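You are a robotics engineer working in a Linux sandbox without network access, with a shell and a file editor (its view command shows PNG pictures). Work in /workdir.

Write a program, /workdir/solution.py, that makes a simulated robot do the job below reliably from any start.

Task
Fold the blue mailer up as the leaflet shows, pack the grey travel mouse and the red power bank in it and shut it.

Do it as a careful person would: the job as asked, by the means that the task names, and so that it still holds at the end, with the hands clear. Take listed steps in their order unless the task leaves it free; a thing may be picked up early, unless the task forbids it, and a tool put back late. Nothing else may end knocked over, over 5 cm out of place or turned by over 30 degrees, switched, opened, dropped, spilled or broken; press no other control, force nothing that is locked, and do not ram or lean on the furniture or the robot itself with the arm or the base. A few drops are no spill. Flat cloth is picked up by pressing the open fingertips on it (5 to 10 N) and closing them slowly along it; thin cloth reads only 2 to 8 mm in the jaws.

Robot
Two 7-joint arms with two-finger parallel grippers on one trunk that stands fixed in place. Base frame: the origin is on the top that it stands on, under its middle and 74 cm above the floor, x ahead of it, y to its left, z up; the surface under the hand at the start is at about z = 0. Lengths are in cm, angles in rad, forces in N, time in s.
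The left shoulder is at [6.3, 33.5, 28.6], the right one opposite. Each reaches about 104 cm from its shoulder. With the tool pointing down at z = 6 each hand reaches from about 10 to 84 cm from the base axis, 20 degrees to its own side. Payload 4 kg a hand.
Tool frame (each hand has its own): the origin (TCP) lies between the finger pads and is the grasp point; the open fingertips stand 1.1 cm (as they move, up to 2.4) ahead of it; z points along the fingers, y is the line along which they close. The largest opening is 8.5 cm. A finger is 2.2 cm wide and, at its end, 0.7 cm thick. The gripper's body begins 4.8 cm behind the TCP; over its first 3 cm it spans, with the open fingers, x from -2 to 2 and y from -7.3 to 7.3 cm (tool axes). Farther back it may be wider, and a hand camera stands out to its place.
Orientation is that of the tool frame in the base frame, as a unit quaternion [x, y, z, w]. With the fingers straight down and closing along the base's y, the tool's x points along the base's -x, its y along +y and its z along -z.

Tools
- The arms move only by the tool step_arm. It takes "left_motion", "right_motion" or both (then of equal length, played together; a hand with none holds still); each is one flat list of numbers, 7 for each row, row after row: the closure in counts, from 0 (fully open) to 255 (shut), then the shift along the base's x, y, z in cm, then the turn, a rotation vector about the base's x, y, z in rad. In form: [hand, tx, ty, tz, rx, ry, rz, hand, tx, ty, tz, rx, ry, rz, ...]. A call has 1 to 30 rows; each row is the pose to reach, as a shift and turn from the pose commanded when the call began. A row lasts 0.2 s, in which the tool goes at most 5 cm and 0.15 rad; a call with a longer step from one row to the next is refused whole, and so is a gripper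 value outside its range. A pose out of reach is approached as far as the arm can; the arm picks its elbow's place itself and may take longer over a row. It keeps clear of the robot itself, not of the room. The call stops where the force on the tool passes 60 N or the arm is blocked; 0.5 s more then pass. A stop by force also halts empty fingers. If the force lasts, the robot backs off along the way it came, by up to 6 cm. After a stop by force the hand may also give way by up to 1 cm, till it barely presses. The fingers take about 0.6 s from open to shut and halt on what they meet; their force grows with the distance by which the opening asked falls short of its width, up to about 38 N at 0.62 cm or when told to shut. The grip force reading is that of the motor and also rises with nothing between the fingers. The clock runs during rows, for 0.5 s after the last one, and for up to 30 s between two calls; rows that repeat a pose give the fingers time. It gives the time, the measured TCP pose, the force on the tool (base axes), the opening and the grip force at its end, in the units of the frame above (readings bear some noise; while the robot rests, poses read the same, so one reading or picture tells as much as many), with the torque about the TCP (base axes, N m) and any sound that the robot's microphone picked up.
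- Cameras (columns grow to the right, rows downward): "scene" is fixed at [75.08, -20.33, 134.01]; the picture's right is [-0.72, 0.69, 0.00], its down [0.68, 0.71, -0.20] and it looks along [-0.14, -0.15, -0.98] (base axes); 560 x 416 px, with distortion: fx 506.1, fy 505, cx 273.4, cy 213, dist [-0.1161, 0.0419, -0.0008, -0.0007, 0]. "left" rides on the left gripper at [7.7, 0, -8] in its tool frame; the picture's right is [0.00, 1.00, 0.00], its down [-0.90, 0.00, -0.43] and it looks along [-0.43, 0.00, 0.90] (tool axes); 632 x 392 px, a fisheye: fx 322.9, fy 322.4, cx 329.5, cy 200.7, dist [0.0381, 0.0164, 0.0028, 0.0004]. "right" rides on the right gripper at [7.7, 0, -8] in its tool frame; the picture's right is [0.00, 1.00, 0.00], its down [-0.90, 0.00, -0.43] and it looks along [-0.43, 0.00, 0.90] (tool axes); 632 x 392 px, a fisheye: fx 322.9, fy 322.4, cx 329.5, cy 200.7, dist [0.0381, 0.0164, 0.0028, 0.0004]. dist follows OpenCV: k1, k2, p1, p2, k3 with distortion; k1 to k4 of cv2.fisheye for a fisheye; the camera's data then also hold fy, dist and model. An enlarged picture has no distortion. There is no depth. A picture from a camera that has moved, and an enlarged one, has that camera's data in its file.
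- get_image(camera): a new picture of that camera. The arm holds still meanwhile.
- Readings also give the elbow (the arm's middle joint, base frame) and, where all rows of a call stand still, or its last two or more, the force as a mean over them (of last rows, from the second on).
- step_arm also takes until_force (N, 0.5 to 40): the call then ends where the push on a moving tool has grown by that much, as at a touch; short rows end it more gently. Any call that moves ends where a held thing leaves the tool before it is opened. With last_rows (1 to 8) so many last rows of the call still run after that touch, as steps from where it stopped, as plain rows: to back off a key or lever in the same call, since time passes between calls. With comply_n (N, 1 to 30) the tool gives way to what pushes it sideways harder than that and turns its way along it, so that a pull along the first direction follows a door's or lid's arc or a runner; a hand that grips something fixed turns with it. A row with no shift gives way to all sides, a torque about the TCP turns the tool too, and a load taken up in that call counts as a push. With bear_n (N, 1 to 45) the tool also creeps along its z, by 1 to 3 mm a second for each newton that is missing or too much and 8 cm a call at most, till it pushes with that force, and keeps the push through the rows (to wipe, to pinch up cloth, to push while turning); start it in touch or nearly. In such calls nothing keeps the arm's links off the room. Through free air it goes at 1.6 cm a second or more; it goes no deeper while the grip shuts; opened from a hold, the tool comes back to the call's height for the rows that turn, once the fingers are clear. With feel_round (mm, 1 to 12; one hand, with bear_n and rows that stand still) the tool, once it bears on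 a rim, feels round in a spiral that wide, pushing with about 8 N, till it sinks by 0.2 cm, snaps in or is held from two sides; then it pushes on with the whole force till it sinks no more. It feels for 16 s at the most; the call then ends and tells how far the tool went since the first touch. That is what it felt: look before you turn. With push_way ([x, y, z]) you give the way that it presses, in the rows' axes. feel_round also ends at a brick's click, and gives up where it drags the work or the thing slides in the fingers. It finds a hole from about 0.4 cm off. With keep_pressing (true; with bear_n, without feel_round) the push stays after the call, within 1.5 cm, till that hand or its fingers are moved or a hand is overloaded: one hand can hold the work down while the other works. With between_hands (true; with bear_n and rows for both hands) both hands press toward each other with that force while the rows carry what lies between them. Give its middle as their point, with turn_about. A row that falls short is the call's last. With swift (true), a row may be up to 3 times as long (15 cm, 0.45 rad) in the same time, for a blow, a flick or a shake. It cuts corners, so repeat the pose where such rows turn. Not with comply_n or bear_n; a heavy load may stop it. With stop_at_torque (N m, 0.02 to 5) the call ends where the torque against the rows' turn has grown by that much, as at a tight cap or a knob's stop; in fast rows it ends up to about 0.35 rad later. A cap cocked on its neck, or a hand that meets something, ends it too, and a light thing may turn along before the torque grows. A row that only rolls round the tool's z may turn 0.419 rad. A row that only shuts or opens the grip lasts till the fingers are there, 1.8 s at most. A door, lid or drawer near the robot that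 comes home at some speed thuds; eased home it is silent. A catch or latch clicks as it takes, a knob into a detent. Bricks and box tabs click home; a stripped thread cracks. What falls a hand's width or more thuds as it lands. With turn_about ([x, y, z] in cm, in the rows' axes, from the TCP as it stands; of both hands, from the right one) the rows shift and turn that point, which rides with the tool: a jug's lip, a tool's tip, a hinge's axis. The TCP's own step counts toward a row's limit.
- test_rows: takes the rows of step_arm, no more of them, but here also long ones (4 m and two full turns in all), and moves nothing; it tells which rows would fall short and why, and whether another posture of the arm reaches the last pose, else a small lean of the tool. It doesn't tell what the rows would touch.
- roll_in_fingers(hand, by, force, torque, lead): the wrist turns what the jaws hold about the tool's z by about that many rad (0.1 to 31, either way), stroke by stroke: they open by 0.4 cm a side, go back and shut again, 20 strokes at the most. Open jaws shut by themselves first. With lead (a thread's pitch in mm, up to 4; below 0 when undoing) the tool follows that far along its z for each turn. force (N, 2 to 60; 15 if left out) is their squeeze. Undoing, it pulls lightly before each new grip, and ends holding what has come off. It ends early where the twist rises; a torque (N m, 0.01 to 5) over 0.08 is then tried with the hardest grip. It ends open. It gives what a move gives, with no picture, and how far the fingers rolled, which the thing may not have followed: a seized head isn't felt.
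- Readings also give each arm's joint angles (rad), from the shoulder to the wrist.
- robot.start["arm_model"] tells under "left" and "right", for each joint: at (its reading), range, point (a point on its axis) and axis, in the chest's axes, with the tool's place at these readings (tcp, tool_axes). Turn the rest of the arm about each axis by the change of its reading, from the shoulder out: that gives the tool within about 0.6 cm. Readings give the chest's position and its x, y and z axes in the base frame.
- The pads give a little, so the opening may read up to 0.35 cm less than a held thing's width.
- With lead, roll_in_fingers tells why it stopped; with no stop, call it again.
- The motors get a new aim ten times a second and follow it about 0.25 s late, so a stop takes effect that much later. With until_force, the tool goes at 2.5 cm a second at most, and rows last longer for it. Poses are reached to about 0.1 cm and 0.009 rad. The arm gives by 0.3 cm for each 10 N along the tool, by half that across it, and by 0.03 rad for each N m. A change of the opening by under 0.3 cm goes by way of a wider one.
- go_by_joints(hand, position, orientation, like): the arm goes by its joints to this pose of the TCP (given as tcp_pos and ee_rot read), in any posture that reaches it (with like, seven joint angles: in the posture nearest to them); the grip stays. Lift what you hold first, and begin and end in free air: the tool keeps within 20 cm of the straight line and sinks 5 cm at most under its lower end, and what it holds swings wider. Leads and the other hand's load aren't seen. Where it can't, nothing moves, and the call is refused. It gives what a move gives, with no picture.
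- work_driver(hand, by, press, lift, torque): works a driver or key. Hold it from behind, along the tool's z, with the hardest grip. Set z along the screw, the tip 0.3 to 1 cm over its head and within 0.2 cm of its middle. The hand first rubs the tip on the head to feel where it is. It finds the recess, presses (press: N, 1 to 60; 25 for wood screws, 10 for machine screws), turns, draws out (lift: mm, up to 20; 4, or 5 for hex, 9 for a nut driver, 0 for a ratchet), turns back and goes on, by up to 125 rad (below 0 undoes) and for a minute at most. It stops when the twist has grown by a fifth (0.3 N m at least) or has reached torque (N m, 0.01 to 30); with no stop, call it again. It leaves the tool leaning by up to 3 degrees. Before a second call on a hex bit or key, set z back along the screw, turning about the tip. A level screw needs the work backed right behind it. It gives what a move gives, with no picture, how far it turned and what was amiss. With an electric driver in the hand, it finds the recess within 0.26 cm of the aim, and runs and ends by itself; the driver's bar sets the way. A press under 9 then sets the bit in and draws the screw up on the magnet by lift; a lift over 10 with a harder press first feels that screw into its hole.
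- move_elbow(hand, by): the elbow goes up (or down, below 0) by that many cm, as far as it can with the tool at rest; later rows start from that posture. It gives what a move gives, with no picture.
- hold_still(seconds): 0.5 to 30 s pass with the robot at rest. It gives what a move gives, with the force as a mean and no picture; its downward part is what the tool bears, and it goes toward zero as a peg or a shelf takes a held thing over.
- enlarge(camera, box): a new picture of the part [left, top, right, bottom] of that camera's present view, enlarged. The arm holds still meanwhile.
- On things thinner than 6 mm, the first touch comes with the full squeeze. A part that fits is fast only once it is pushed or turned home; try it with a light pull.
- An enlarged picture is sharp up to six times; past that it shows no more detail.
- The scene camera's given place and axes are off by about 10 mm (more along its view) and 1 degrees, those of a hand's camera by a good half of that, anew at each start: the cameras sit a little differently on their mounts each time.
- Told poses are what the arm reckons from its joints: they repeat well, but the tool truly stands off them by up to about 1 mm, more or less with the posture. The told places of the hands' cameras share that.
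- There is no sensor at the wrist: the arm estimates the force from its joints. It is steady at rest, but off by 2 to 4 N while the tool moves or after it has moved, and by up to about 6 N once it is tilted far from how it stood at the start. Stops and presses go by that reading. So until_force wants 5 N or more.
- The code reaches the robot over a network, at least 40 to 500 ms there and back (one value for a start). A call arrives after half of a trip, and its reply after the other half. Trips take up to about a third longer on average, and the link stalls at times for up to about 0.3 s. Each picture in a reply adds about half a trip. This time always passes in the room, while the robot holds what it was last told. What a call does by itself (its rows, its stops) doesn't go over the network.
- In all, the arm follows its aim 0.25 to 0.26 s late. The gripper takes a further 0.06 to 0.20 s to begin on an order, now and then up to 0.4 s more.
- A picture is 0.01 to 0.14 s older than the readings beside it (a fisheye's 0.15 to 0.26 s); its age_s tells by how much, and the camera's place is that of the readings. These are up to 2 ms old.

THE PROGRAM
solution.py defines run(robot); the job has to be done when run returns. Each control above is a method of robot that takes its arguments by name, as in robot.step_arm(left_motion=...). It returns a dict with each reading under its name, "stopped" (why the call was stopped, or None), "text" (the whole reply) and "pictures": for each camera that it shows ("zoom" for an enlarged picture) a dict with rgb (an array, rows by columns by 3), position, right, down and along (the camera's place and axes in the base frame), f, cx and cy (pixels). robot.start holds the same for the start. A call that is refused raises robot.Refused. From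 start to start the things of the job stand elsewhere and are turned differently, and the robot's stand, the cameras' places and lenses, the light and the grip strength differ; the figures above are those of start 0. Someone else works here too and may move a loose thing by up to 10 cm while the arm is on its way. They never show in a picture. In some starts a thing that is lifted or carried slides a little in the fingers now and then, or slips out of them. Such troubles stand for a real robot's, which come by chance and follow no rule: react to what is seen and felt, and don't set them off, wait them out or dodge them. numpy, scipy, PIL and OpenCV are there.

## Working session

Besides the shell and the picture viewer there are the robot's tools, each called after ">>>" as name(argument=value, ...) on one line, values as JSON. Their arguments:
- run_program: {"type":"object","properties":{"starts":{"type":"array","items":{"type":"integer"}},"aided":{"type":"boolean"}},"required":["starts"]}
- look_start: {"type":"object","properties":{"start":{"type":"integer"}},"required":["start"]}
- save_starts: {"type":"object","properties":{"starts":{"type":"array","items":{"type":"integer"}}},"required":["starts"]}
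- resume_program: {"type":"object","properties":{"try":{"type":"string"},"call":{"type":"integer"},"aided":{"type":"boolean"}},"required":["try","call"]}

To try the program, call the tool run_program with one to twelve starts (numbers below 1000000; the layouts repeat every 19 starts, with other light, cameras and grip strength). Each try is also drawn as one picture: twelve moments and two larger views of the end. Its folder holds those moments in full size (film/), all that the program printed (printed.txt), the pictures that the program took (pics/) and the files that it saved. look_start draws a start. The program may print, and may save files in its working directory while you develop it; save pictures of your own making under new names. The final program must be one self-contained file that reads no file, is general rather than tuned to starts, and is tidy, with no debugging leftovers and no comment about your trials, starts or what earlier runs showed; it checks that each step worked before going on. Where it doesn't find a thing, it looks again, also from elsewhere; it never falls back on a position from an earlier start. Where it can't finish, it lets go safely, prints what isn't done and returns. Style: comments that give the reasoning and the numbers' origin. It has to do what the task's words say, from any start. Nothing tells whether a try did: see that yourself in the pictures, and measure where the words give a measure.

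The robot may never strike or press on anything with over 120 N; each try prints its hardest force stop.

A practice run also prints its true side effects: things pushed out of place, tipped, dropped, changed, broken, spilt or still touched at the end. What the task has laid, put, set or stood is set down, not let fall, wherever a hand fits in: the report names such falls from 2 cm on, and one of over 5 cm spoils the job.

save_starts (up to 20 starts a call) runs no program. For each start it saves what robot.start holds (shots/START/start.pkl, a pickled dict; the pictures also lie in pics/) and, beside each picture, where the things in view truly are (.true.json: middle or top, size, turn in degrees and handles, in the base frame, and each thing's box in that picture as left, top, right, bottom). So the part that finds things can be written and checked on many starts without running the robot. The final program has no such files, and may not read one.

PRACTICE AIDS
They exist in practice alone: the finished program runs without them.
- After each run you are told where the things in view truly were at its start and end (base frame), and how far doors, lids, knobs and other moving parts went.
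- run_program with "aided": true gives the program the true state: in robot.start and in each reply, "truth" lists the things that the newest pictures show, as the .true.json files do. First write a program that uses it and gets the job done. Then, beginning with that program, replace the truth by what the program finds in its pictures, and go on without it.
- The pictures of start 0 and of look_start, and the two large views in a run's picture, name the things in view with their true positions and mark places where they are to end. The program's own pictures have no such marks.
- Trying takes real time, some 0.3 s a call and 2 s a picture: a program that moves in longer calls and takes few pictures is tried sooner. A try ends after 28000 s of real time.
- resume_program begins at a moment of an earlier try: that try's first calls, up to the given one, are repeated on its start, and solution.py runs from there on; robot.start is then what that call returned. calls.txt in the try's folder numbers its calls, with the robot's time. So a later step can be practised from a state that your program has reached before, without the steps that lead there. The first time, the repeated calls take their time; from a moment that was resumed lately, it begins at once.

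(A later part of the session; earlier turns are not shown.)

```bash
cd /workdir; ls; ls dev; cat mk.sh
```

```text
__pycache__
dev
lib0.py
mk.sh
pics
runs
shots
sn.py
solution.py
start0
sx.py
arm.py
base.py
cam.py
chk.py
draw.py
e.py
e1.py
e19.py
e2.py
e20.py
e32.py
model.py
scan.py
st.py
t_arm.py
# usage: [S=runs/NNN_startK/name] sh mk.sh files...
{ if [ -n "$S" ]; then echo "STATE = '$(base64 -w0 $S.pkl)'"; else echo "STATE = None"; fi; cat dev/base.py dev/arm.py dev/model.py dev/draw.py "$@"; } > solution.py; python3 -m py_compile solution.py
```

```bash
cd /workdir; cat dev/base.py; cat dev/e.py
```

```text
import math
import numpy as np
import cv2
from scipy.spatial.transform import Rotation as Ro

V = lambda *a: np.array(a, float)
X, Y, Z = np.eye(3)
def unit(v): return np.asarray(v, float) / np.linalg.norm(v)
def rot(axis, deg): return Ro.from_rotvec(unit(axis) * math.radians(deg)).as_matrix()
def tool(z, y):
    z = unit(z); y = unit(np.asarray(y, float) - z * (z @ y))
    return np.column_stack([np.cross(y, z), y, z])
def aim(z, cam):
    z = unit(z); x = unit(np.asarray(cam, float) - z * (z @ cam))
    return np.column_stack([x, np.cross(z, x), z])
def ahead(gap):
    return min(2.4, 1.1 + math.sqrt(5.7 ** 2 - (gap / 2 - 0.5) ** 2) - 4.29)
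def counts(gap): return float(np.clip(round(255 * (1 - gap / 8.5)), 0, 255))

class Halt(Exception): pass
class Bot:
    def __init__(s, robot):
        s.robot = robot; s.r = robot.start; s.cmd = {}; s.gap = {}
        for h in ('left', 'right'):
            s.sync(h); s.gap[h] = s.r[h + '_finger_gap'] if s.r[h + '_finger_gap'] > 0.4 else 0
        s.o = np.zeros(3); s.F = np.eye(3); s.T = {}
        s.arm = {h: Arm(robot.start, h) for h in ('left', 'right')}
    def meas(s, h): return V(*s.r[h + '_tcp_pos']), Ro.from_quat(s.r[h + '_ee_rot']).as_matrix()
    def sync(s, h): s.cmd[h] = s.meas(h)
    def force(s, h): return s.F.T @ V(*s.r[h + '_contact_force'])
    def tip(s, h, measured=True):
        p, R = s.meas(h) if measured else s.cmd[h]
        return s.F.T @ (p + R[:, 2] * ahead(s.gap[h]) - s.o)
    def ori(s, h): return s.F.T @ s.cmd[h][1]
    def world(s, w):
        p, R, gap = w; R = s.F @ R
        return s.o + s.F @ V(*p) - R[:, 2] * ahead(gap), R, gap
    def jump(s, h, w, swivel=None):
        p, R, gap = s.world(w)
        got = s.arm[h].posture(p, R, {'left': 15, 'right': -20}[h] if swivel is None else swivel)
        kw = {} if got is None else {'like': got[1].tolist()}
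        if got is None: print('  no posture', h, w[0])
        s.r = s.robot.go_by_joints(hand=h, position=p.tolist(), orientation=Ro.from_matrix(R).as_quat().tolist(), **kw)
        s.sync(h); s.odd()
    def odd(s):
        for line in s.r['text'].split('\n'):
            if not line.startswith(('time_s', 'left_', 'right_', 'chest', 'left joints allow', 'right joints allow', 'stops so far', 'hardest press', 'stopped in')) and line.strip(): print('  >>', line[:250])
    def rows(s, h, ws, step, turn):
        p, R = s.cmd[h]; g = s.gap[h]; out = []
        for w in ws:
            q, S, k = s.world(w); d = Ro.from_matrix(S @ R.T).as_rotvec()
            a, b = p + R[:, 2] * ahead(g), q + S[:, 2] * ahead(k)
            n = max(1, math.ceil(max(np.linalg.norm(q - p) / step, np.linalg.norm(d) / turn, abs(k - g) / 2.5) - 1e-6))
            for i in range(1, n + 1):
                t = i / n; Rt = Ro.from_rotvec(d * t).as_matrix() @ R; gt = g + (k - g) * t
                out.append((a + (b - a) * t - Rt[:, 2] * ahead(gt), Rt, gt))
            p, R, g = q, S, k
        return out
    def go(s, left=None, right=None, step=3.0, turn=0.12, **kw):
        e = s.r['right_elbow']
        if right and (e[0] + e[1]) / 2 ** .5 < -24:
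            s.r = s.robot.move_elbow(hand='right', by=4); s.odd(); print('  elbow raised', round((e[0] + e[1]) / 2 ** .5), round(sum(s.r['right_elbow'][:2]) / 2 ** .5))
        plan = {h: s.rows(h, ws, step, turn) for h, ws in (('left', left), ('right', right)) if ws}
        n = max(map(len, plan.values()))
        for h in plan: plan[h] += [plan[h][-1]] * (n - len(plan[h]))
        for i in range(0, n, 30):
            args = {}
            for h, rows in plan.items():
                p, R = s.cmd[h]
                args[h + '_motion'] = [float(x) for q, S, g in rows[i:i + 30] for x in (counts(g), *(q - p), *Ro.from_matrix(S @ R.T).as_rotvec())]
            s.r = s.robot.step_arm(**args, **kw); s.odd()
            for h, rows in plan.items():
                q, S, s.gap[h] = rows[i:i + 30][-1]; s.cmd[h] = (q, S)
                if s.r['stopped'] or 'bear_n' in kw or 'comply_n' in kw or h + ' hand out of reach' in s.r['text']: s.sync(h)
            if s.r['stopped']:
                print('  STOP', s.r['stopped'][:110])
                if 'blocked' in s.r['stopped'] or 'limit' in s.r['stopped']: raise Halt()
                return False
        return True
    # ---- practice only
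    def truth(s, cam=None, frame=False):
        if cam: s.r = {**s.r, **s.robot.get_image(camera=cam)}
        s.T = {t['name'].replace('blue mailer ', ''): t for t in s.r['truth']}
        if frame and 'blue mailer' in s.T:
            m = s.T['blue mailer']; s.o = V(*m['centre'][:2], 0); s.F = rot(Z, m['yaw'])
    def show(s, label='', cam=None):
        s.truth(cam); m = s.T.get('blue mailer'); snap(s, label)
        e = s.r['right_elbow']
        if (e[0] + e[1]) / 2 ** .5 < -29: print('  elbow n', (e[0] + e[1]) / 2 ** .5)
        ab = lambda n: ''.join(w[0] for w in n.split())
        last = getattr(s, 'shown', {}); now = {n: t['now'] for n, t in sorted(s.T.items()) if 'now' in t}
        txt = ' '.join('%s=%.0f' % (ab(n), a) for n, a in now.items() if abs(a - last.get(n, 0)) > 1.5)
        s.shown = {**last, **{n: a for n, a in now.items() if abs(a - last.get(n, 0)) > 1.5}}
        if m and m['tilt'] > 40: print('TIPPED', label); raise Halt()
        f = lambda v, n=1: ','.join(('%.' + str(n) + 'f') % x for x in v)
        if m: txt += ' |M %s y%+.0f t%s' % (f(s.F.T @ (V(*m['centre']) - s.o)), (m['yaw'] - math.degrees(math.atan2(s.F[1, 0], s.F[0, 0])) + 180) % 360 - 180, m['tilt'])
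        sw = lambda h: math.degrees(s.arm[h].swivel(s.arm[h].fk(V(*s.r[h + '_joint angles']))[2]))
        print('%s: %s' % (label, txt), *['|%s %s F%s g%.1f s%.0f q%s' % (h[0].upper(), f(s.tip(h)), f(s.force(h), 0), s.r[h + '_finger_gap'], sw(h), f(np.degrees(s.r[h + '_joint angles'][3:]), 0)) for h in ('left', 'right') if s.moved(h)])
    def moved(s, h):
        last = s.__dict__.setdefault('was', {}); now = np.r_[s.r[h + '_tcp_pos'], s.r[h + '_finger_gap']]
        m = h not in last or np.abs(last[h] - now).max() > 0.15; last[h] = now
        return m
    def zoom(s, at=(0, 3, 3), half=22):
        pic = s.scene if hasattr(s, 'scene') else s.robot.get_image(camera='scene')['pictures']['scene']
        s.scene = pic
        q = (s.o + s.F @ V(*at) - pic['position']) @ np.array([pic['right'], pic['down'], pic['along']]).T
        u, v, w = pic['cx'] + pic['f'] * q[0] / q[2], pic['cy'] + pic['f'] * q[1] / q[2], pic['f'] * half / q[2]
        H, W = pic['rgb'].shape[:2]
        s.r = {**s.r, **s.robot.enlarge(camera='scene', box=[int(max(0, u - w)), int(max(0, v - w)), int(min(W, u + w)), int(min(H, v + w))])}
    def mark(s, name):
        import pickle
        print('MARK', name, s.robot.n, 't%.0f' % s.r['time_s'])
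        pickle.dump({k: (v if k != 'arm' else {h: a.__dict__ for h, a in v.items()}) for k, v in s.__dict__.items() if k not in ('robot', 'r', 'scene')} | {'n': s.robot.n}, open(name + '.pkl', 'wb'))

class Count:
    def __init__(s, robot, n=0): s._r = robot; s.n = n; s.start = robot.start; s.Refused = robot.Refused
    def __getattr__(s, k):
        def call(**kw):
            s.n += 1
            return getattr(s._r, k)(**kw)
        return call
def begin(robot):
    import pickle, base64
    if not STATE: return Bot(Count(robot))
    d = pickle.loads(base64.b64decode(STATE)); b = Bot.__new__(Bot); b.robot = Count(robot, d.pop('n')); b.r = robot.start
    for h, a in d['arm'].items():
        d['arm'][h] = Arm.__new__(Arm); d['arm'][h].__dict__.update(a)
    b.__dict__.update(d); return b
def peek(b, cam, at, half):
    pic = b.robot.get_image(camera=cam)['pictures'][cam]
    q = (b.o + b.F @ V(*at) - pic['position']) @ np.array([pic['right'], pic['down'], pic['along']]).T
    r = math.hypot(q[0], q[1]); k = math.atan2(r, q[2]) / r if cam != 'scene' else 1 / q[2]
    u, v, w = pic['cx'] + pic['f'] * q[0] * k, pic['cy'] + pic['f'] * q[1] * k, pic['f'] * half / np.linalg.norm(q)
    H, W = pic['rgb'].shape[:2]
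    b.robot.enlarge(camera=cam, box=[int(max(0, u - w * 1.4)), int(max(0, v - w)), int(min(W, u + w * 1.4)), int(min(H, v + w))])

def run(robot):
    b = begin(robot)
    try: main(b)
    except Halt: print('halted')
BOX = {'front': 90, 'back': 90}
def leave_end(b, s):
    h = WORK[s]; R = tilt(0, 0, -Y)
    b.go(**{h: [(b.tip(h, False), R, 2.5)] * 2 + [((s * 9.5, -1.5, 10), R, 2.5), ((s * 20, -4, 14), R, 2.5)]}); b.sync(h)
def st_tuck(b):
    def grip(a, gap, back=0):
        fold = {**BOX, 'tuck': a}; R = frames(fold)['tuck'][0]
        T = aim(R @ rot(Z, 8) @ -X, R @ Y)
        return spot(fold, 'tuck', 5.0, 26.3) - back * T[:, 2], T, gap
    p, R, g = grip(0, 4, 14)
    b.go(left=[((22, 0, 19), tilt(45, 0, -Y), 4), (p, R, g)]); b.show('beside')
    b.go(left=[grip(0, 4), grip(0, 0), grip(0, 0)]); b.show('pinch')
    b.go(left=[grip(a, 0) for a in range(10, 111, 10)], step=1); b.show('turned', 'scene')
    b.go(left=[grip(a, 0) for a in (95, 80, 65, 55)] + [grip(55, 3), grip(55, 3), grip(55, 3, 14)], step=2); b.show('rel', 'scene')
def wing_way(s, a, gap=None, r=3.8):
    n = SIDE[s] + ' wing'; R = tilt(68, OUT[s], Z)
    B = spot({**BOX, n: a}, n, s * (8.7 + r), 17.4, 0)
    if a < 90: B = B + Y * 0.7 * math.cos(math.radians(a))
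    g = max(6.05 - B[1], 0 if a > 90 else 4.2) if gap is None else gap
    return (B + Y * g / 2 + V(s * 0.4 * math.sin(math.radians(a)), 0, 0), R, g)
def st_wing(b, s):
    h = WORK[s]; p, R, g = wing_way(s, 0)
    b.go(**{h: [((s * 22, 3, 16), R, g), ((s * 21, 12, 14), R, g), (p + Y * 2.5, R, g)]}); b.show('behind')
    for part in ((0, 15, 30, 45), (60, 75, 90), (105, 120, 135, 150, 165)):
        b.go(**{h: [wing_way(s, a) for a in part]}, step=0.7); b.show('wing%d' % part[-1])
    p, R, g = wing_way(s, 180); p[1] = 5.8
    b.go(**{h: [(p, R, 0)] * 4}); b.show('flat')
    b.go(**{h: [(p, R, 1), (p - 1.5 * Y, R, 5), (p - 1.5 * Y - 14 * R[:, 2], R, 5)]}, step=2); b.show('rel', 'scene')
def hold_end(b, s):
    h = WORK[s]; R = tilt(0, 0, -Y); W = lambda z, g: ((s * 9.5, -1.5, z), R, g)
    b.go(**{h: [((s * 20, -4, 16), R, 3), W(10, 3), W(3, 3), W(3, 0), W(3, 0), W(2.6, 0)]}); b.show('hold')
def main(b):
    leave_end(b, 1); b.go(right=[(b.tip('right', False) - 0.4 * Z, b.ori('right'), 0)])
    st_tuck(b); b.mark('tuck'); st_wing(b, 1); b.mark('wing1')
    leave_end(b, -1); b.truth('scene', frame=True); b.show('free')
```

```bash
cd /workdir; cat dev/st.py
```

```text
def table(u, n): return V(n - u, n + u, 0) / 2 ** .5
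def lean(sx, sy, cam):
    """tool leaning sx deg toward +x and sy deg toward +y"""
    return aim(rot(X, -sy) @ rot(Y, sx) @ -Z, cam)
def tilt(deg, toward, cam):
    """tool leaning deg from upright toward the bearing `toward` (0 = +x, 90 = +y)"""
    return aim(rot(Z, toward) @ rot(Y, deg) @ -Z, cam)
def behind(fold, name, x, y, R):
    """tip place at which the shut fingers touch the outer face of a panel at (x, y) of the flat blank"""
    n = frames(fold)[name][0][:, 2]
    return spot(fold, name, x, y) - n * (0.15 + 1.1 * abs(n @ R[:, 0]) + 0.7 * abs(n @ R[:, 1]))
def push_way(name, x, y, R, angle): return (behind({name: angle}, name, x, y, R), R, 0)
def felt_angle(b, h, name, x, y, near):
    R = b.F.T @ b.meas(h)[1]; p = b.tip(h)
    gap = lambda a: abs((behind({name: a}, name, x, y, R) - p) @ frames({name: a})[name][0][:, 2])
    return min(np.arange(near - 40, near + 20, 0.5), key=gap)
def crease(b, h, name, x, y, R, angle):
    ask = angle
    for _ in range(4):
        b.go(**{h: [push_way(name, x, y, R, ask)]}, step=0.5)
        short = angle - felt_angle(b, h, name, x, y, angle); b.show('crease %.0f' % (angle - short))
        if short < 1.5: break
        ask += min(short * 1.5, 8)

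def st_push(b):
    RR = aim(-Z, -Y)
    b.jump('right', ((0, 31, 12), RR, 8.5))
    b.go(right=[((0, 30.5, 2), RR, 8.5)])
    b.go(right=[((0, 30.5, -0.05), RR, 8.5)], step=0.5)
    n = V(1, 1, 0) / 2 ** .5; o0 = b.o.copy()
    for k in (1, 2, 3):
        b.o = o0 + n * (25 - n @ o0) * k / 3; b.F = rot(Z, 147 - 4 * k)
        b.go(right=[((0, 29.9, -0.05), RR, 8.5)], step=1, turn=0.03)
    b.go(right=[((0, 31, 4), RR, 8.5)]); b.truth(frame=True); b.show('pushed')

def st_front(b):
    RR = lean(0, 30, -Y)
    b.go(right=[((3, 3.5, 4), RR, 8.5)])
    b.go(right=[((3, 3.5, -0.2), RR, 8.5)], step=0.5); b.show('press')
    W = lambda y, z, l: ((5, y, z), lean(42, -l, -X), 0)
    b.jump('left', W(-17, 12, 30), 10)
    b.go(left=[W(-16, -3, 42)])
    b.go(left=[W(-11.3, -2.9, 42)], step=1); b.show('under')
    b.go(left=[W(-11, 0, 42), W(-10.3, 1.5, 42), W(-9, 2.8, 42), W(-7, 3.8, 42)], step=0.7)
    RL = lean(42, -30, -X)
    b.go(left=[push_way('front', 5, -10.6, RL, a) for a in (100, 120, 140)], step=0.7); b.show('f2')
    crease(b, 'left', 'front', 5, -10.6, RL, 149)
    b.go(left=[push_way('front', 5, -10.6, RL, a) for a in (140, 120, 100, 80, 60)] + [W(-13, 4, 42)], step=1.5); b.show('rel')
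    b.go(right=[((3, 3.5, 15), RR, 8.5)], left=[W(-13, 15, 20)]); b.truth(frame=True)

def wall_grip(fold, x, lean_x, depth=2.8):
    """pose that pinches the front wall at x, tool in the wall's plane"""
    R, t = frames(fold)['front']
    return spot(fold, 'front', x, -12.05 + depth), aim(R @ rot(Z, lean_x) @ Y, R @ -X)

def st_carry(b):
    fold = {'front': b.T['front wall']['now']}
    p, R = wall_grip(fold, 3.5, 25)
    b.go(left=[(p - 8 * R[:, 2], R, 4)], right=[((-20, 20, 25), lean(-10, 0, -Y), 8.5)])
    b.go(left=[(p, R, 4), (p, R, 0), (p, R, 0)]); b.show('pinch')
    T = rot(X, 55); up = (T @ (p - V(0, -5.9, 0)) + V(0, -5.9, 2.5), T @ R, 0)
    b.go(left=[up], step=1); b.show('lifted')
    b.o = table(-47, 19); b.F = rot(Z, 110)
    b.go(left=[up], step=1.5, turn=0.05); b.show('carried')
    b.grip = (p, R)


def turned(p, R, ang, h):
    T = rot(X, ang); return (T @ (p - V(0, -5.9, 0)) + V(0, -5.9, h), T @ R, 0)



def st_back1(b):
    RR = tilt(80, 185, -Y); p, R = b.grip
    b.o = table(-48, 20.5); b.F = rot(Z, 118)
    b.go(left=[turned(p, R, 55, 6.5)], step=1); b.show('tilted', 'scene')
    b.jump('right', ((-16, 25, 15), RR, 0), -10)
    b.go(right=[((-16, 25, 15), RR, 0), ((-12, 25.5, 5.7), RR, 0), ((-5, 25.5, 5.7), RR, 0)]); b.show('under')
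    b.go(left=[turned(p, R, a, h) for a, h in ((45, 3), (30, 1.5), (10, 0.5), (-13, 0))], step=0.7); b.show('down')
    p, R, _ = turned(p, R, -13, 0)
    b.go(left=[(p, R, 4), (p - 8 * R[:, 2], R, 4)]); b.show('let go')
    RL = tilt(52, 0, -X)
    b.go(left=[((18, -5, 14), RL, 8.5), ((18, 0, 10), RL, 8.5), ((14.7, 0, 5), RL, 8.5)])
    b.go(left=[((14.7, 0, 0.1), RL, 8.5)], step=0.5); b.show('hold'); b.truth(frame=True)

def st_back2(b):
    R1 = tilt(80, 185, -Y)
    b.go(right=[push_way('back', -5, 25.5, R1, a) for a in (30, 45, 60)], step=1.5); b.show('b60')
    b.go(right=[push_way('back', -4.5, 25.5, tilt(l, 180, -Y), a) for a, l in ((75, 75), (90, 70), (105, 65))], step=1.5); b.show('b105')
    R2 = tilt(55, 150, rot(Z, 240) @ X)
    b.go(right=[push_way('back', -4, 24, R2, 118), push_way('back', -4, 11, R2, 122)], step=1.5); b.show('slid')
    b.go(right=[push_way('back', -4, 11, R2, a) for a in (130, 140)], step=0.7); b.show('b140')
    crease(b, 'right', 'back', -4, 11, R2, 149)
    b.go(right=[push_way('back', -4, 11, R2, a) for a in (140, 122)] + [push_way('back', -6, 16, R2, 110), ((-14, 11, 12), R2, 0), ((-22, 9, 14), R2, 0)], step=1.5); b.show('rel')
    b.go(left=[((22, 0, 12), tilt(45, 0, -X), 8.5)]); b.show('free', 'scene')

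SIDE = {1: 'right', -1: 'left'}
WORK = {1: 'left', -1: 'right'}
OUT = {1: 0, -1: 180}
def hold_floor(b, s):
    """the hand of end s presses the floor"""
    h = WORK[s]; R = tilt(28, OUT[s], -s * X)
    b.go(**{h: [((s * 12, -0.5, 14), R, 4), ((s * 4.5, -0.5, 4), R, 4)]})
    b.go(**{h: [((s * 4, -0.5, -0.2), R, 4)]}, step=0.7); b.show('hold')
def unhold(b, s):
    h = WORK[s]; R = tilt(28, OUT[s], -s * X)
    b.go(**{h: [((s * 4, -0.5, 1.5), R, 4), ((s * 12, -0.5, 14), R, 4), ((s * 22, -0.5, 16), R, 4)]}, step=2)

def pinch_front(b):
    p, R = wall_grip({'front': b.fold_true['front']}, 3.5, 25)
    b.go(left=[(p - 10 * R[:, 2], R, 4)])
    b.go(left=[(p, R, 4), (p, R, 0), (p, R, 0)]); b.grip = (p, R); b.show('pinch')
def leave_front(b):
    p, R = b.grip
    b.go(left=[(p, R, 0)], step=1)
    b.go(left=[(p, R, 4), (p - 10 * R[:, 2], R, 4)]); b.show('let go', 'scene'); b.truth(frame=True)

def st_turn(b):
    b.go(right=[((-25, 5, 25), tilt(45, 180, -Y), 0)], left=[((20, -8, 15), tilt(45, 0, -X), 4)])
    pinch_front(b); up = turned(*b.grip, 0, 1.5)
    b.go(left=[up], step=1)
    b.o = table(-48, 17); b.F = rot(Z, 95)
    b.go(left=[up], step=1.5, turn=0.05); leave_front(b)

def st_ears(b, s):
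    h = WORK[s]; hold_floor(b, -s); R = tilt(50, OUT[s], -Y)
    b.go(**{h: [((s * 22, 0, 13), R, 0)]})
    for wall, e in (('back', 1), ('front', -1)):
        name = '%s %s ear' % (SIDE[s], wall); w = b.fold_true[wall]
        at = lambda a: (behind({wall: w, name: a}, name, s * 13.2, e * 7.8, R), R, 0)
        b.go(**{h: [((s * 19, e * 3, 9), R, 0), ((s * 18, e * 10, 7), R, 0), ((s * 13.5, e * 10, 2), R, 0)]})
        b.go(**{h: [at(a) for a in range(0, 166, 15)]}, step=1); b.show(wall + '165')
        b.go(**{h: [at(a) for a in (140, 115, 90)] + [((s * 15, e * 3, 3), R, 0), ((s * 22, 0, 9), R, 0)]}, step=1.5); b.show('rel', 'scene')
    unhold(b, -s); b.truth('scene', frame=True)

def swung(w, point, axis, deg):
    T = rot(axis, deg); return (T @ (V(*w[0]) - V(*point)) + V(*point), T @ w[1], w[2])

def roll_way(s, psi, outer=90, r=3.8, gap=None):
    n = SIDE[s]; fold = {n + ' outer': outer, n + ' top': psi / 2, n + ' inner': psi / 2}
    A = spot(fold, n + ' outer', s * (16.15 - r), 0, 0); B = spot(fold, n + ' inner', s * (16.82 + r), 0, 0)
    lean = math.degrees(math.atan2(B[2] - A[2], abs(A[0] - B[0])))
    return ((A + B) / 2, tilt(lean, OUT[s], -Y), np.linalg.norm(A - B) if gap is None else gap)

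def st_under_left(b):
    R = tilt(50, 180, -Y)
    b.go(right=[((-26, 0, 12), R, 0), ((-26, 0, 1.2), R, 0)])
    pinch_front(b)
    b.go(left=[swung((*b.grip, 0), (22.5, 0, 0), Y, 8)], step=1); b.show('lifted', 'scene')
    b.go(right=[((-20.8, 0, 1.2), R, 0)], step=1.5); b.show('under')
    b.go(left=[swung((*b.grip, 0), (22.5, 0, 0), Y, 3)], step=1)
    leave_front(b)

def st_raise(b, s):
    h = WORK[s]; name = SIDE[s] + ' outer'; hold_floor(b, -s)
    for part in (((20, 20.5, 53), (30, 20.5, 60), (45, 20.5, 70)), ((60, 20, 70), (75, 18, 70), (88, 16.5, 70))):
        b.go(**{h: [push_way(name, s * x, 0, tilt(l, OUT[s], -Y), a) for a, x, l in part]}, step=1); b.show('raise')

def ear_press(s, wall, depth):
    p = spot({'back': wall, 'right back ear': 90}, 'right back ear', 13.6, 10.93)
    return ((s * 9.8, 0, p[2] - depth), tilt(0, 0, -s * X), 2 * (p[1] - 0.7))

def st_stand(b, s):
    h = WORK[s]; k = WORK[-s]; name = SIDE[s] + ' outer'
    b.go(**{h: [push_way(name, s * 16.5, 0, tilt(70, OUT[s], -Y), a) for a in (70, 55, 40)]}, step=1.5); b.show('backed')
    R = tilt(28, OUT[-s], s * X); p, Rv, g = ear_press(-s, 62, -3)
    b.go(**{k: [((-s * 4, -0.5, 1.5), R, 4), ((-s * 6, 0, 9), R, 4), (p, Rv, g)]}, step=2)
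    b.go(**{k: [ear_press(-s, 62, 0.2)]}, step=0.7); b.show('on ears')
    b.go(**{k: [ear_press(-s, w, d) for w, d in ((70, 0.3), (78, 0.3), (85, 0.4), (92, 0.6), (92, 0.6))]}, step=0.5); b.show('stood', 'scene')

def st_roll(b, s):
    h = WORK[s]; name = SIDE[s] + ' outer'
    b.go(**{h: [push_way(name, s * 16.5, 0, tilt(70, OUT[s], -Y), a) for a in (55, 70, 86)]}, step=1); b.show('again')
    p, R, g = roll_way(s, 40)
    b.go(**{h: [(p + V(s * 1.5, 0, 0), R, g)]}, step=1); b.show('open')
    for part in ((40, 60), (75, 90), (105, 120), (135, 150), (165, 178)):
        ok = b.go(**{h: [roll_way(s, a) for a in part]}, step=0.7, until_force=25); b.show('roll%d' % part[-1])
        if not ok: return
    b.go(**{h: [roll_way(s, 180, gap=0)] * 3}); b.show('squeeze')
    p, R, g = roll_way(s, 180, gap=4)
    b.go(**{h: [(p, R, g)] * 2}); b.show('opened')
    b.go(**{h: [(p + 10 * Z, R, g)]}); b.show('up')
    p, R, g = ear_press(-s, 92, -5)
    b.go(**{WORK[-s]: [(p, R, g)]}); b.show('free', 'scene')
def roll_way(s, top, inner, r, ro=None, outer=90, gap=None):
    n = SIDE[s]; fold = {n + ' outer': outer, n + ' top': top, n + ' inner': inner}
    A = spot(fold, n + ' outer', s * (16.15 - (ro or r)), 0, 0); B = spot(fold, n + ' inner', s * (16.82 + r), 0, 0)
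    lean = math.degrees(math.atan2(B[2] - A[2], abs(A[0] - B[0])))
    return ((A + B) / 2, tilt(lean, OUT[s], -Y), np.linalg.norm(A - B) if gap is None else gap)
def fine(b, s, label):
    b.show(label); n = SIDE[s]; f = b.fold_true; h = WORK[s]
    print('     ', [f.get(n + k) for k in (' outer', ' top', ' inner')], 'tab', np.round(spot(f, n + ' inner', s * 23.22, 0), 2)[[0, 2]])
def wall_grip(s, angle, depth=2.8):
    R, t = frames({'front': angle})['front']
    return spot({'front': angle}, 'front', s * 3.5, -12.05 + depth), aim(R @ rot(Z, s * 25) @ Y, R @ (-s * X))
def pinch(b, s):
    h = WORK[s]; p, R = b.grip = wall_grip(s, b.fold_true['front'])
    b.go(**{h: [(p - 16 * R[:, 2], R, 4)]})
    b.go(**{h: [(p, R, 4), (p, R, 0), (p, R, 0)]}); b.show('pinch')
def unpinch(b, s):
    h = WORK[s]; p, R = b.grip
    b.go(**{h: [(p, R, 0), (p, R, 4), (p, R, 4), (p - 10 * R[:, 2], R, 4), (V(s * 14, -5, 20), tilt(30, OUT[s], -s * X), 4)]}); b.show('let go', 'scene'); b.truth(frame=True)
def clear(b, s):
    b.go(**{WORK[s]: [((s * 24, 0, 5), tilt(65, OUT[s], -Y), 0), ((s * 26, 0, 17), tilt(45, OUT[s], -Y), 0)]})
def st_outer(b, s):
    h, k = WORK[s], WORK[-s]; R = tilt(50, OUT[s], -Y); name = SIDE[s] + ' outer'
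    b.go(**{h: [((s * 26, 0, 16), R, 0), ((s * 26, 0, 1.2), R, 0)]})
    pinch(b, -s); p, Rg = b.grip
    b.go(**{k: [swung((*b.grip, 0), (-s * 9.84, 0, 0), Y, -s * 3), swung((p + 0.7 * Z, Rg, 0), (-s * 9.84, 0, 0), Y, -s * 6)]}, step=1); b.show('lifted', 'scene')
    b.go(**{h: [((s * 20.8, 0, 1.2), R, 0)]}, step=1.5); b.show('under')
    b.go(**{k: [(p - 0.5 * Z, Rg, 0)]}, step=0.7); b.show('down')
    b.go(**{h: [push_way(name, s * x, 0, tilt(l, OUT[s], -Y), a) for a, x, l in ((20, 20, 53), (30, 18, 60), (45, 17, 70), (65, 16.5, 70), (92, 16, 70))]}, step=1); b.show('raise')
    b.go(**{h: [push_way(name, s * 16, 0, tilt(70, OUT[s], -Y), a) for a in (75, 55, 40)]}, step=1.5); b.show('backed')
    if s > 0: clear(b, s)
    unpinch(b, -s)
def st_stand(b, s):
    k = WORK[s]; p, Rv, g = ear_press(s, 62, -3)
    b.go(**{k: [(p + 8 * Z, Rv, g), (p, Rv, g), ear_press(s, 62, -0.6)]}, step=2)
    p, Rv, g = ear_press(s, 62, -0.6)
    b.go(**{k: [(p, Rv, g)] * 6}, bear_n=10); b.show('on ears')
    b.go(**{k: [ear_press(s, w, d) for w, d in ((70, 0.3), (78, 0.3), (85, 0.4), (92, 0.6), (92, 0.6))]}, step=0.5); b.show('stood')
    b.go(**{k: [(b.tip(k, False), Rv, b.gap[k])] * 6}, bear_n=20, keep_pressing=True); b.show('pressed', 'scene')
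def st_roll(b, s):
    h = WORK[s]; name = SIDE[s] + ' outer'
    b.go(**{h: [push_way(name, s * 16, 0, tilt(70, OUT[s], -Y), a) for a in (40, 55, 70, 86)]}, step=1)
    p, R, g = roll_way(s, 30, 10, 3.5)
    b.go(**{h: [(p + V(s * 1.8, 0, 0), R, g)]}, step=1); b.show('open')
    for part in (((30, 10, 3.5), (50, 10, 3.5), (70, 10, 3.5)), ((75, 20, 3.7), (75, 40, 3.9), (75, 60, 4)), ((72, 80, 3.7), (68, 100, 3.3), (66, 112, 3.1))):
        ok = b.go(**{h: [roll_way(s, *a) for a in part]}, step=0.5); fine(b, s, 'roll%d' % sum(part[-1][:2]))
        if not ok or b.force(h)[2] > 25: return
    R = tilt(0, 0, -Y); W = lambda z, g: ((s * 9.5, 0, z), R, g)
    b.go(**{h: [W(3.3, 0)] * 4}); fine(b, s, 'shut')
    b.go(**{h: [W(1.1, 0)]}, step=0.3); fine(b, s, 'drag')
    b.go(**{h: [W(1.6, 0), W(1.6, 2.5), W(1.6, 2.5), W(8, 2.5)]}); fine(b, s, 'off')
    b.go(**{h: [W(8, 0), W(8, 0), W(7, 0)]})
    b.go(**{h: [W(5.8, 0)]}, step=0.3); fine(b, s, 'home')
    b.go(**{h: [W(8, 0), W(8, 2.5), W(8, 2.5), W(3, 2.5), W(3, 0), W(3, 0)]}); fine(b, s, 'held')
```

```bash
cd /workdir; cat runs/040_start17/printed.txt | cut -c1-400 | head -80; tail -30 runs/040_start17/calls.txt | cut -c1-250
```

```text
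beside: liw=96 lwt=85 riw=2 |M -0.4,0.1,0.2 y+0 t0 |L 18.9,5.8,22.5 F-1,-4,-1 g4.0 s-15 q135,-103,97,175 |R -9.8,0.0,2.9 F0,2,8 g1.0 s7 q113,-14,33,16
pinch: l=2 |M -0.4,0.1,0.2 y+0 t0 |L 5.0,5.9,20.5 F0,-4,2 g0.3 s-9 q124,-124,86,168
turned: bw=84 rlw=-4 tf=113 |M -0.6,-0.7,0.2 y-2 t0 |L 5.0,4.1,17.1 F2,3,5 g0.3 s5 q108,-108,87,65 |R -10.0,-0.4,2.9 F-4,-6,9 g1.0 s7 q111,-15,36,16
rel: rlw=-1 rwt=2 |M -0.3,-0.1,0.2 y+0 t0 |L 18.9,2.2,20.5 F-3,-4,-1 g3.0 s-9 q120,-95,94,116 |R -9.8,-0.1,2.9 F1,-1,10 g1.0 s7 q112,-14,34,15
MARK tuck 141 t316
behind: rbe=83 |M -0.3,0.0,0.2 y+0 t0 |L 12.5,11.4,11.6 F-1,-3,1 g4.2 s94 q136,-30,-38,126
wing45: rlw=43 |M -0.3,-0.3,0.2 y-1 t0 |L 11.8,5.9,11.7 F2,0,1 g4.2 s87 q127,-35,-25,129
wing90: rlw=83 row=49 |M -0.3,-0.2,0.2 y-1 t0 |L 9.3,4.1,11.6 F1,-3,1 g4.2 s86 q122,-37,-22,130
  STOP stopped in row 9 (left hand): the held thing left the tool; the commanded pose is now the measured one
wing165: rlw=163 tf=45 |M -0.6,-0.3,0.2 y-1 t0 |L 5.3,5.4,11.5 F0,-5,0 g1.3 s88 q119,-36,-27,128 |R -10.1,-0.2,2.9 F-1,-1,1 g1.0 s7 q112,-14,34,15
flat: rlw=172 |M -0.7,-0.2,0.2 y-1 t1 |L 5.1,5.8,11.6 F3,-4,0 g0.7 s89 q120,-34,-28,127
rel: bw=87 l=-1 rlw=92 |M -0.6,-0.2,0.2 y-1 t0 |L 17.9,4.3,17.0 F-1,-5,0 g5.0 s76 q129,-44,-11,130
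MARK wing1 148 t337
free: rfe=88 |M 0.0,0.0,0.2 y+0 t0 |R -19.9,-4.5,14.3 F1,1,1 g2.5 s8 q94,-10,58,24
121 272.3 s step_arm
122 272.5 s get_image
123 274.8 s step_arm
124 276.0 s step_arm
125 278.3 s step_arm
126 281.0 s step_arm
127 282.3 s step_arm
128 284.2 s step_arm
129 286.4 s step_arm
130 288.7 s step_arm
131 290.4 s step_arm
132 291.8 s step_arm
133 293.9 s step_arm
134 296.4 s step_arm
135 297.2 s step_arm
136 302.2 s step_arm
137 305.4 s step_arm
138 310.5 s step_arm
139 310.6 s get_image
140 316.4 s step_arm
141 316.6 s get_image
142 325.3 s step_arm
143 327.9 s step_arm
144 329.8 s step_arm
145 332.5 s step_arm
146 334.0 s step_arm
147 336.6 s step_arm
148 336.8 s get_image
149 339.8 s step_arm
150 339.9 s get_image
```

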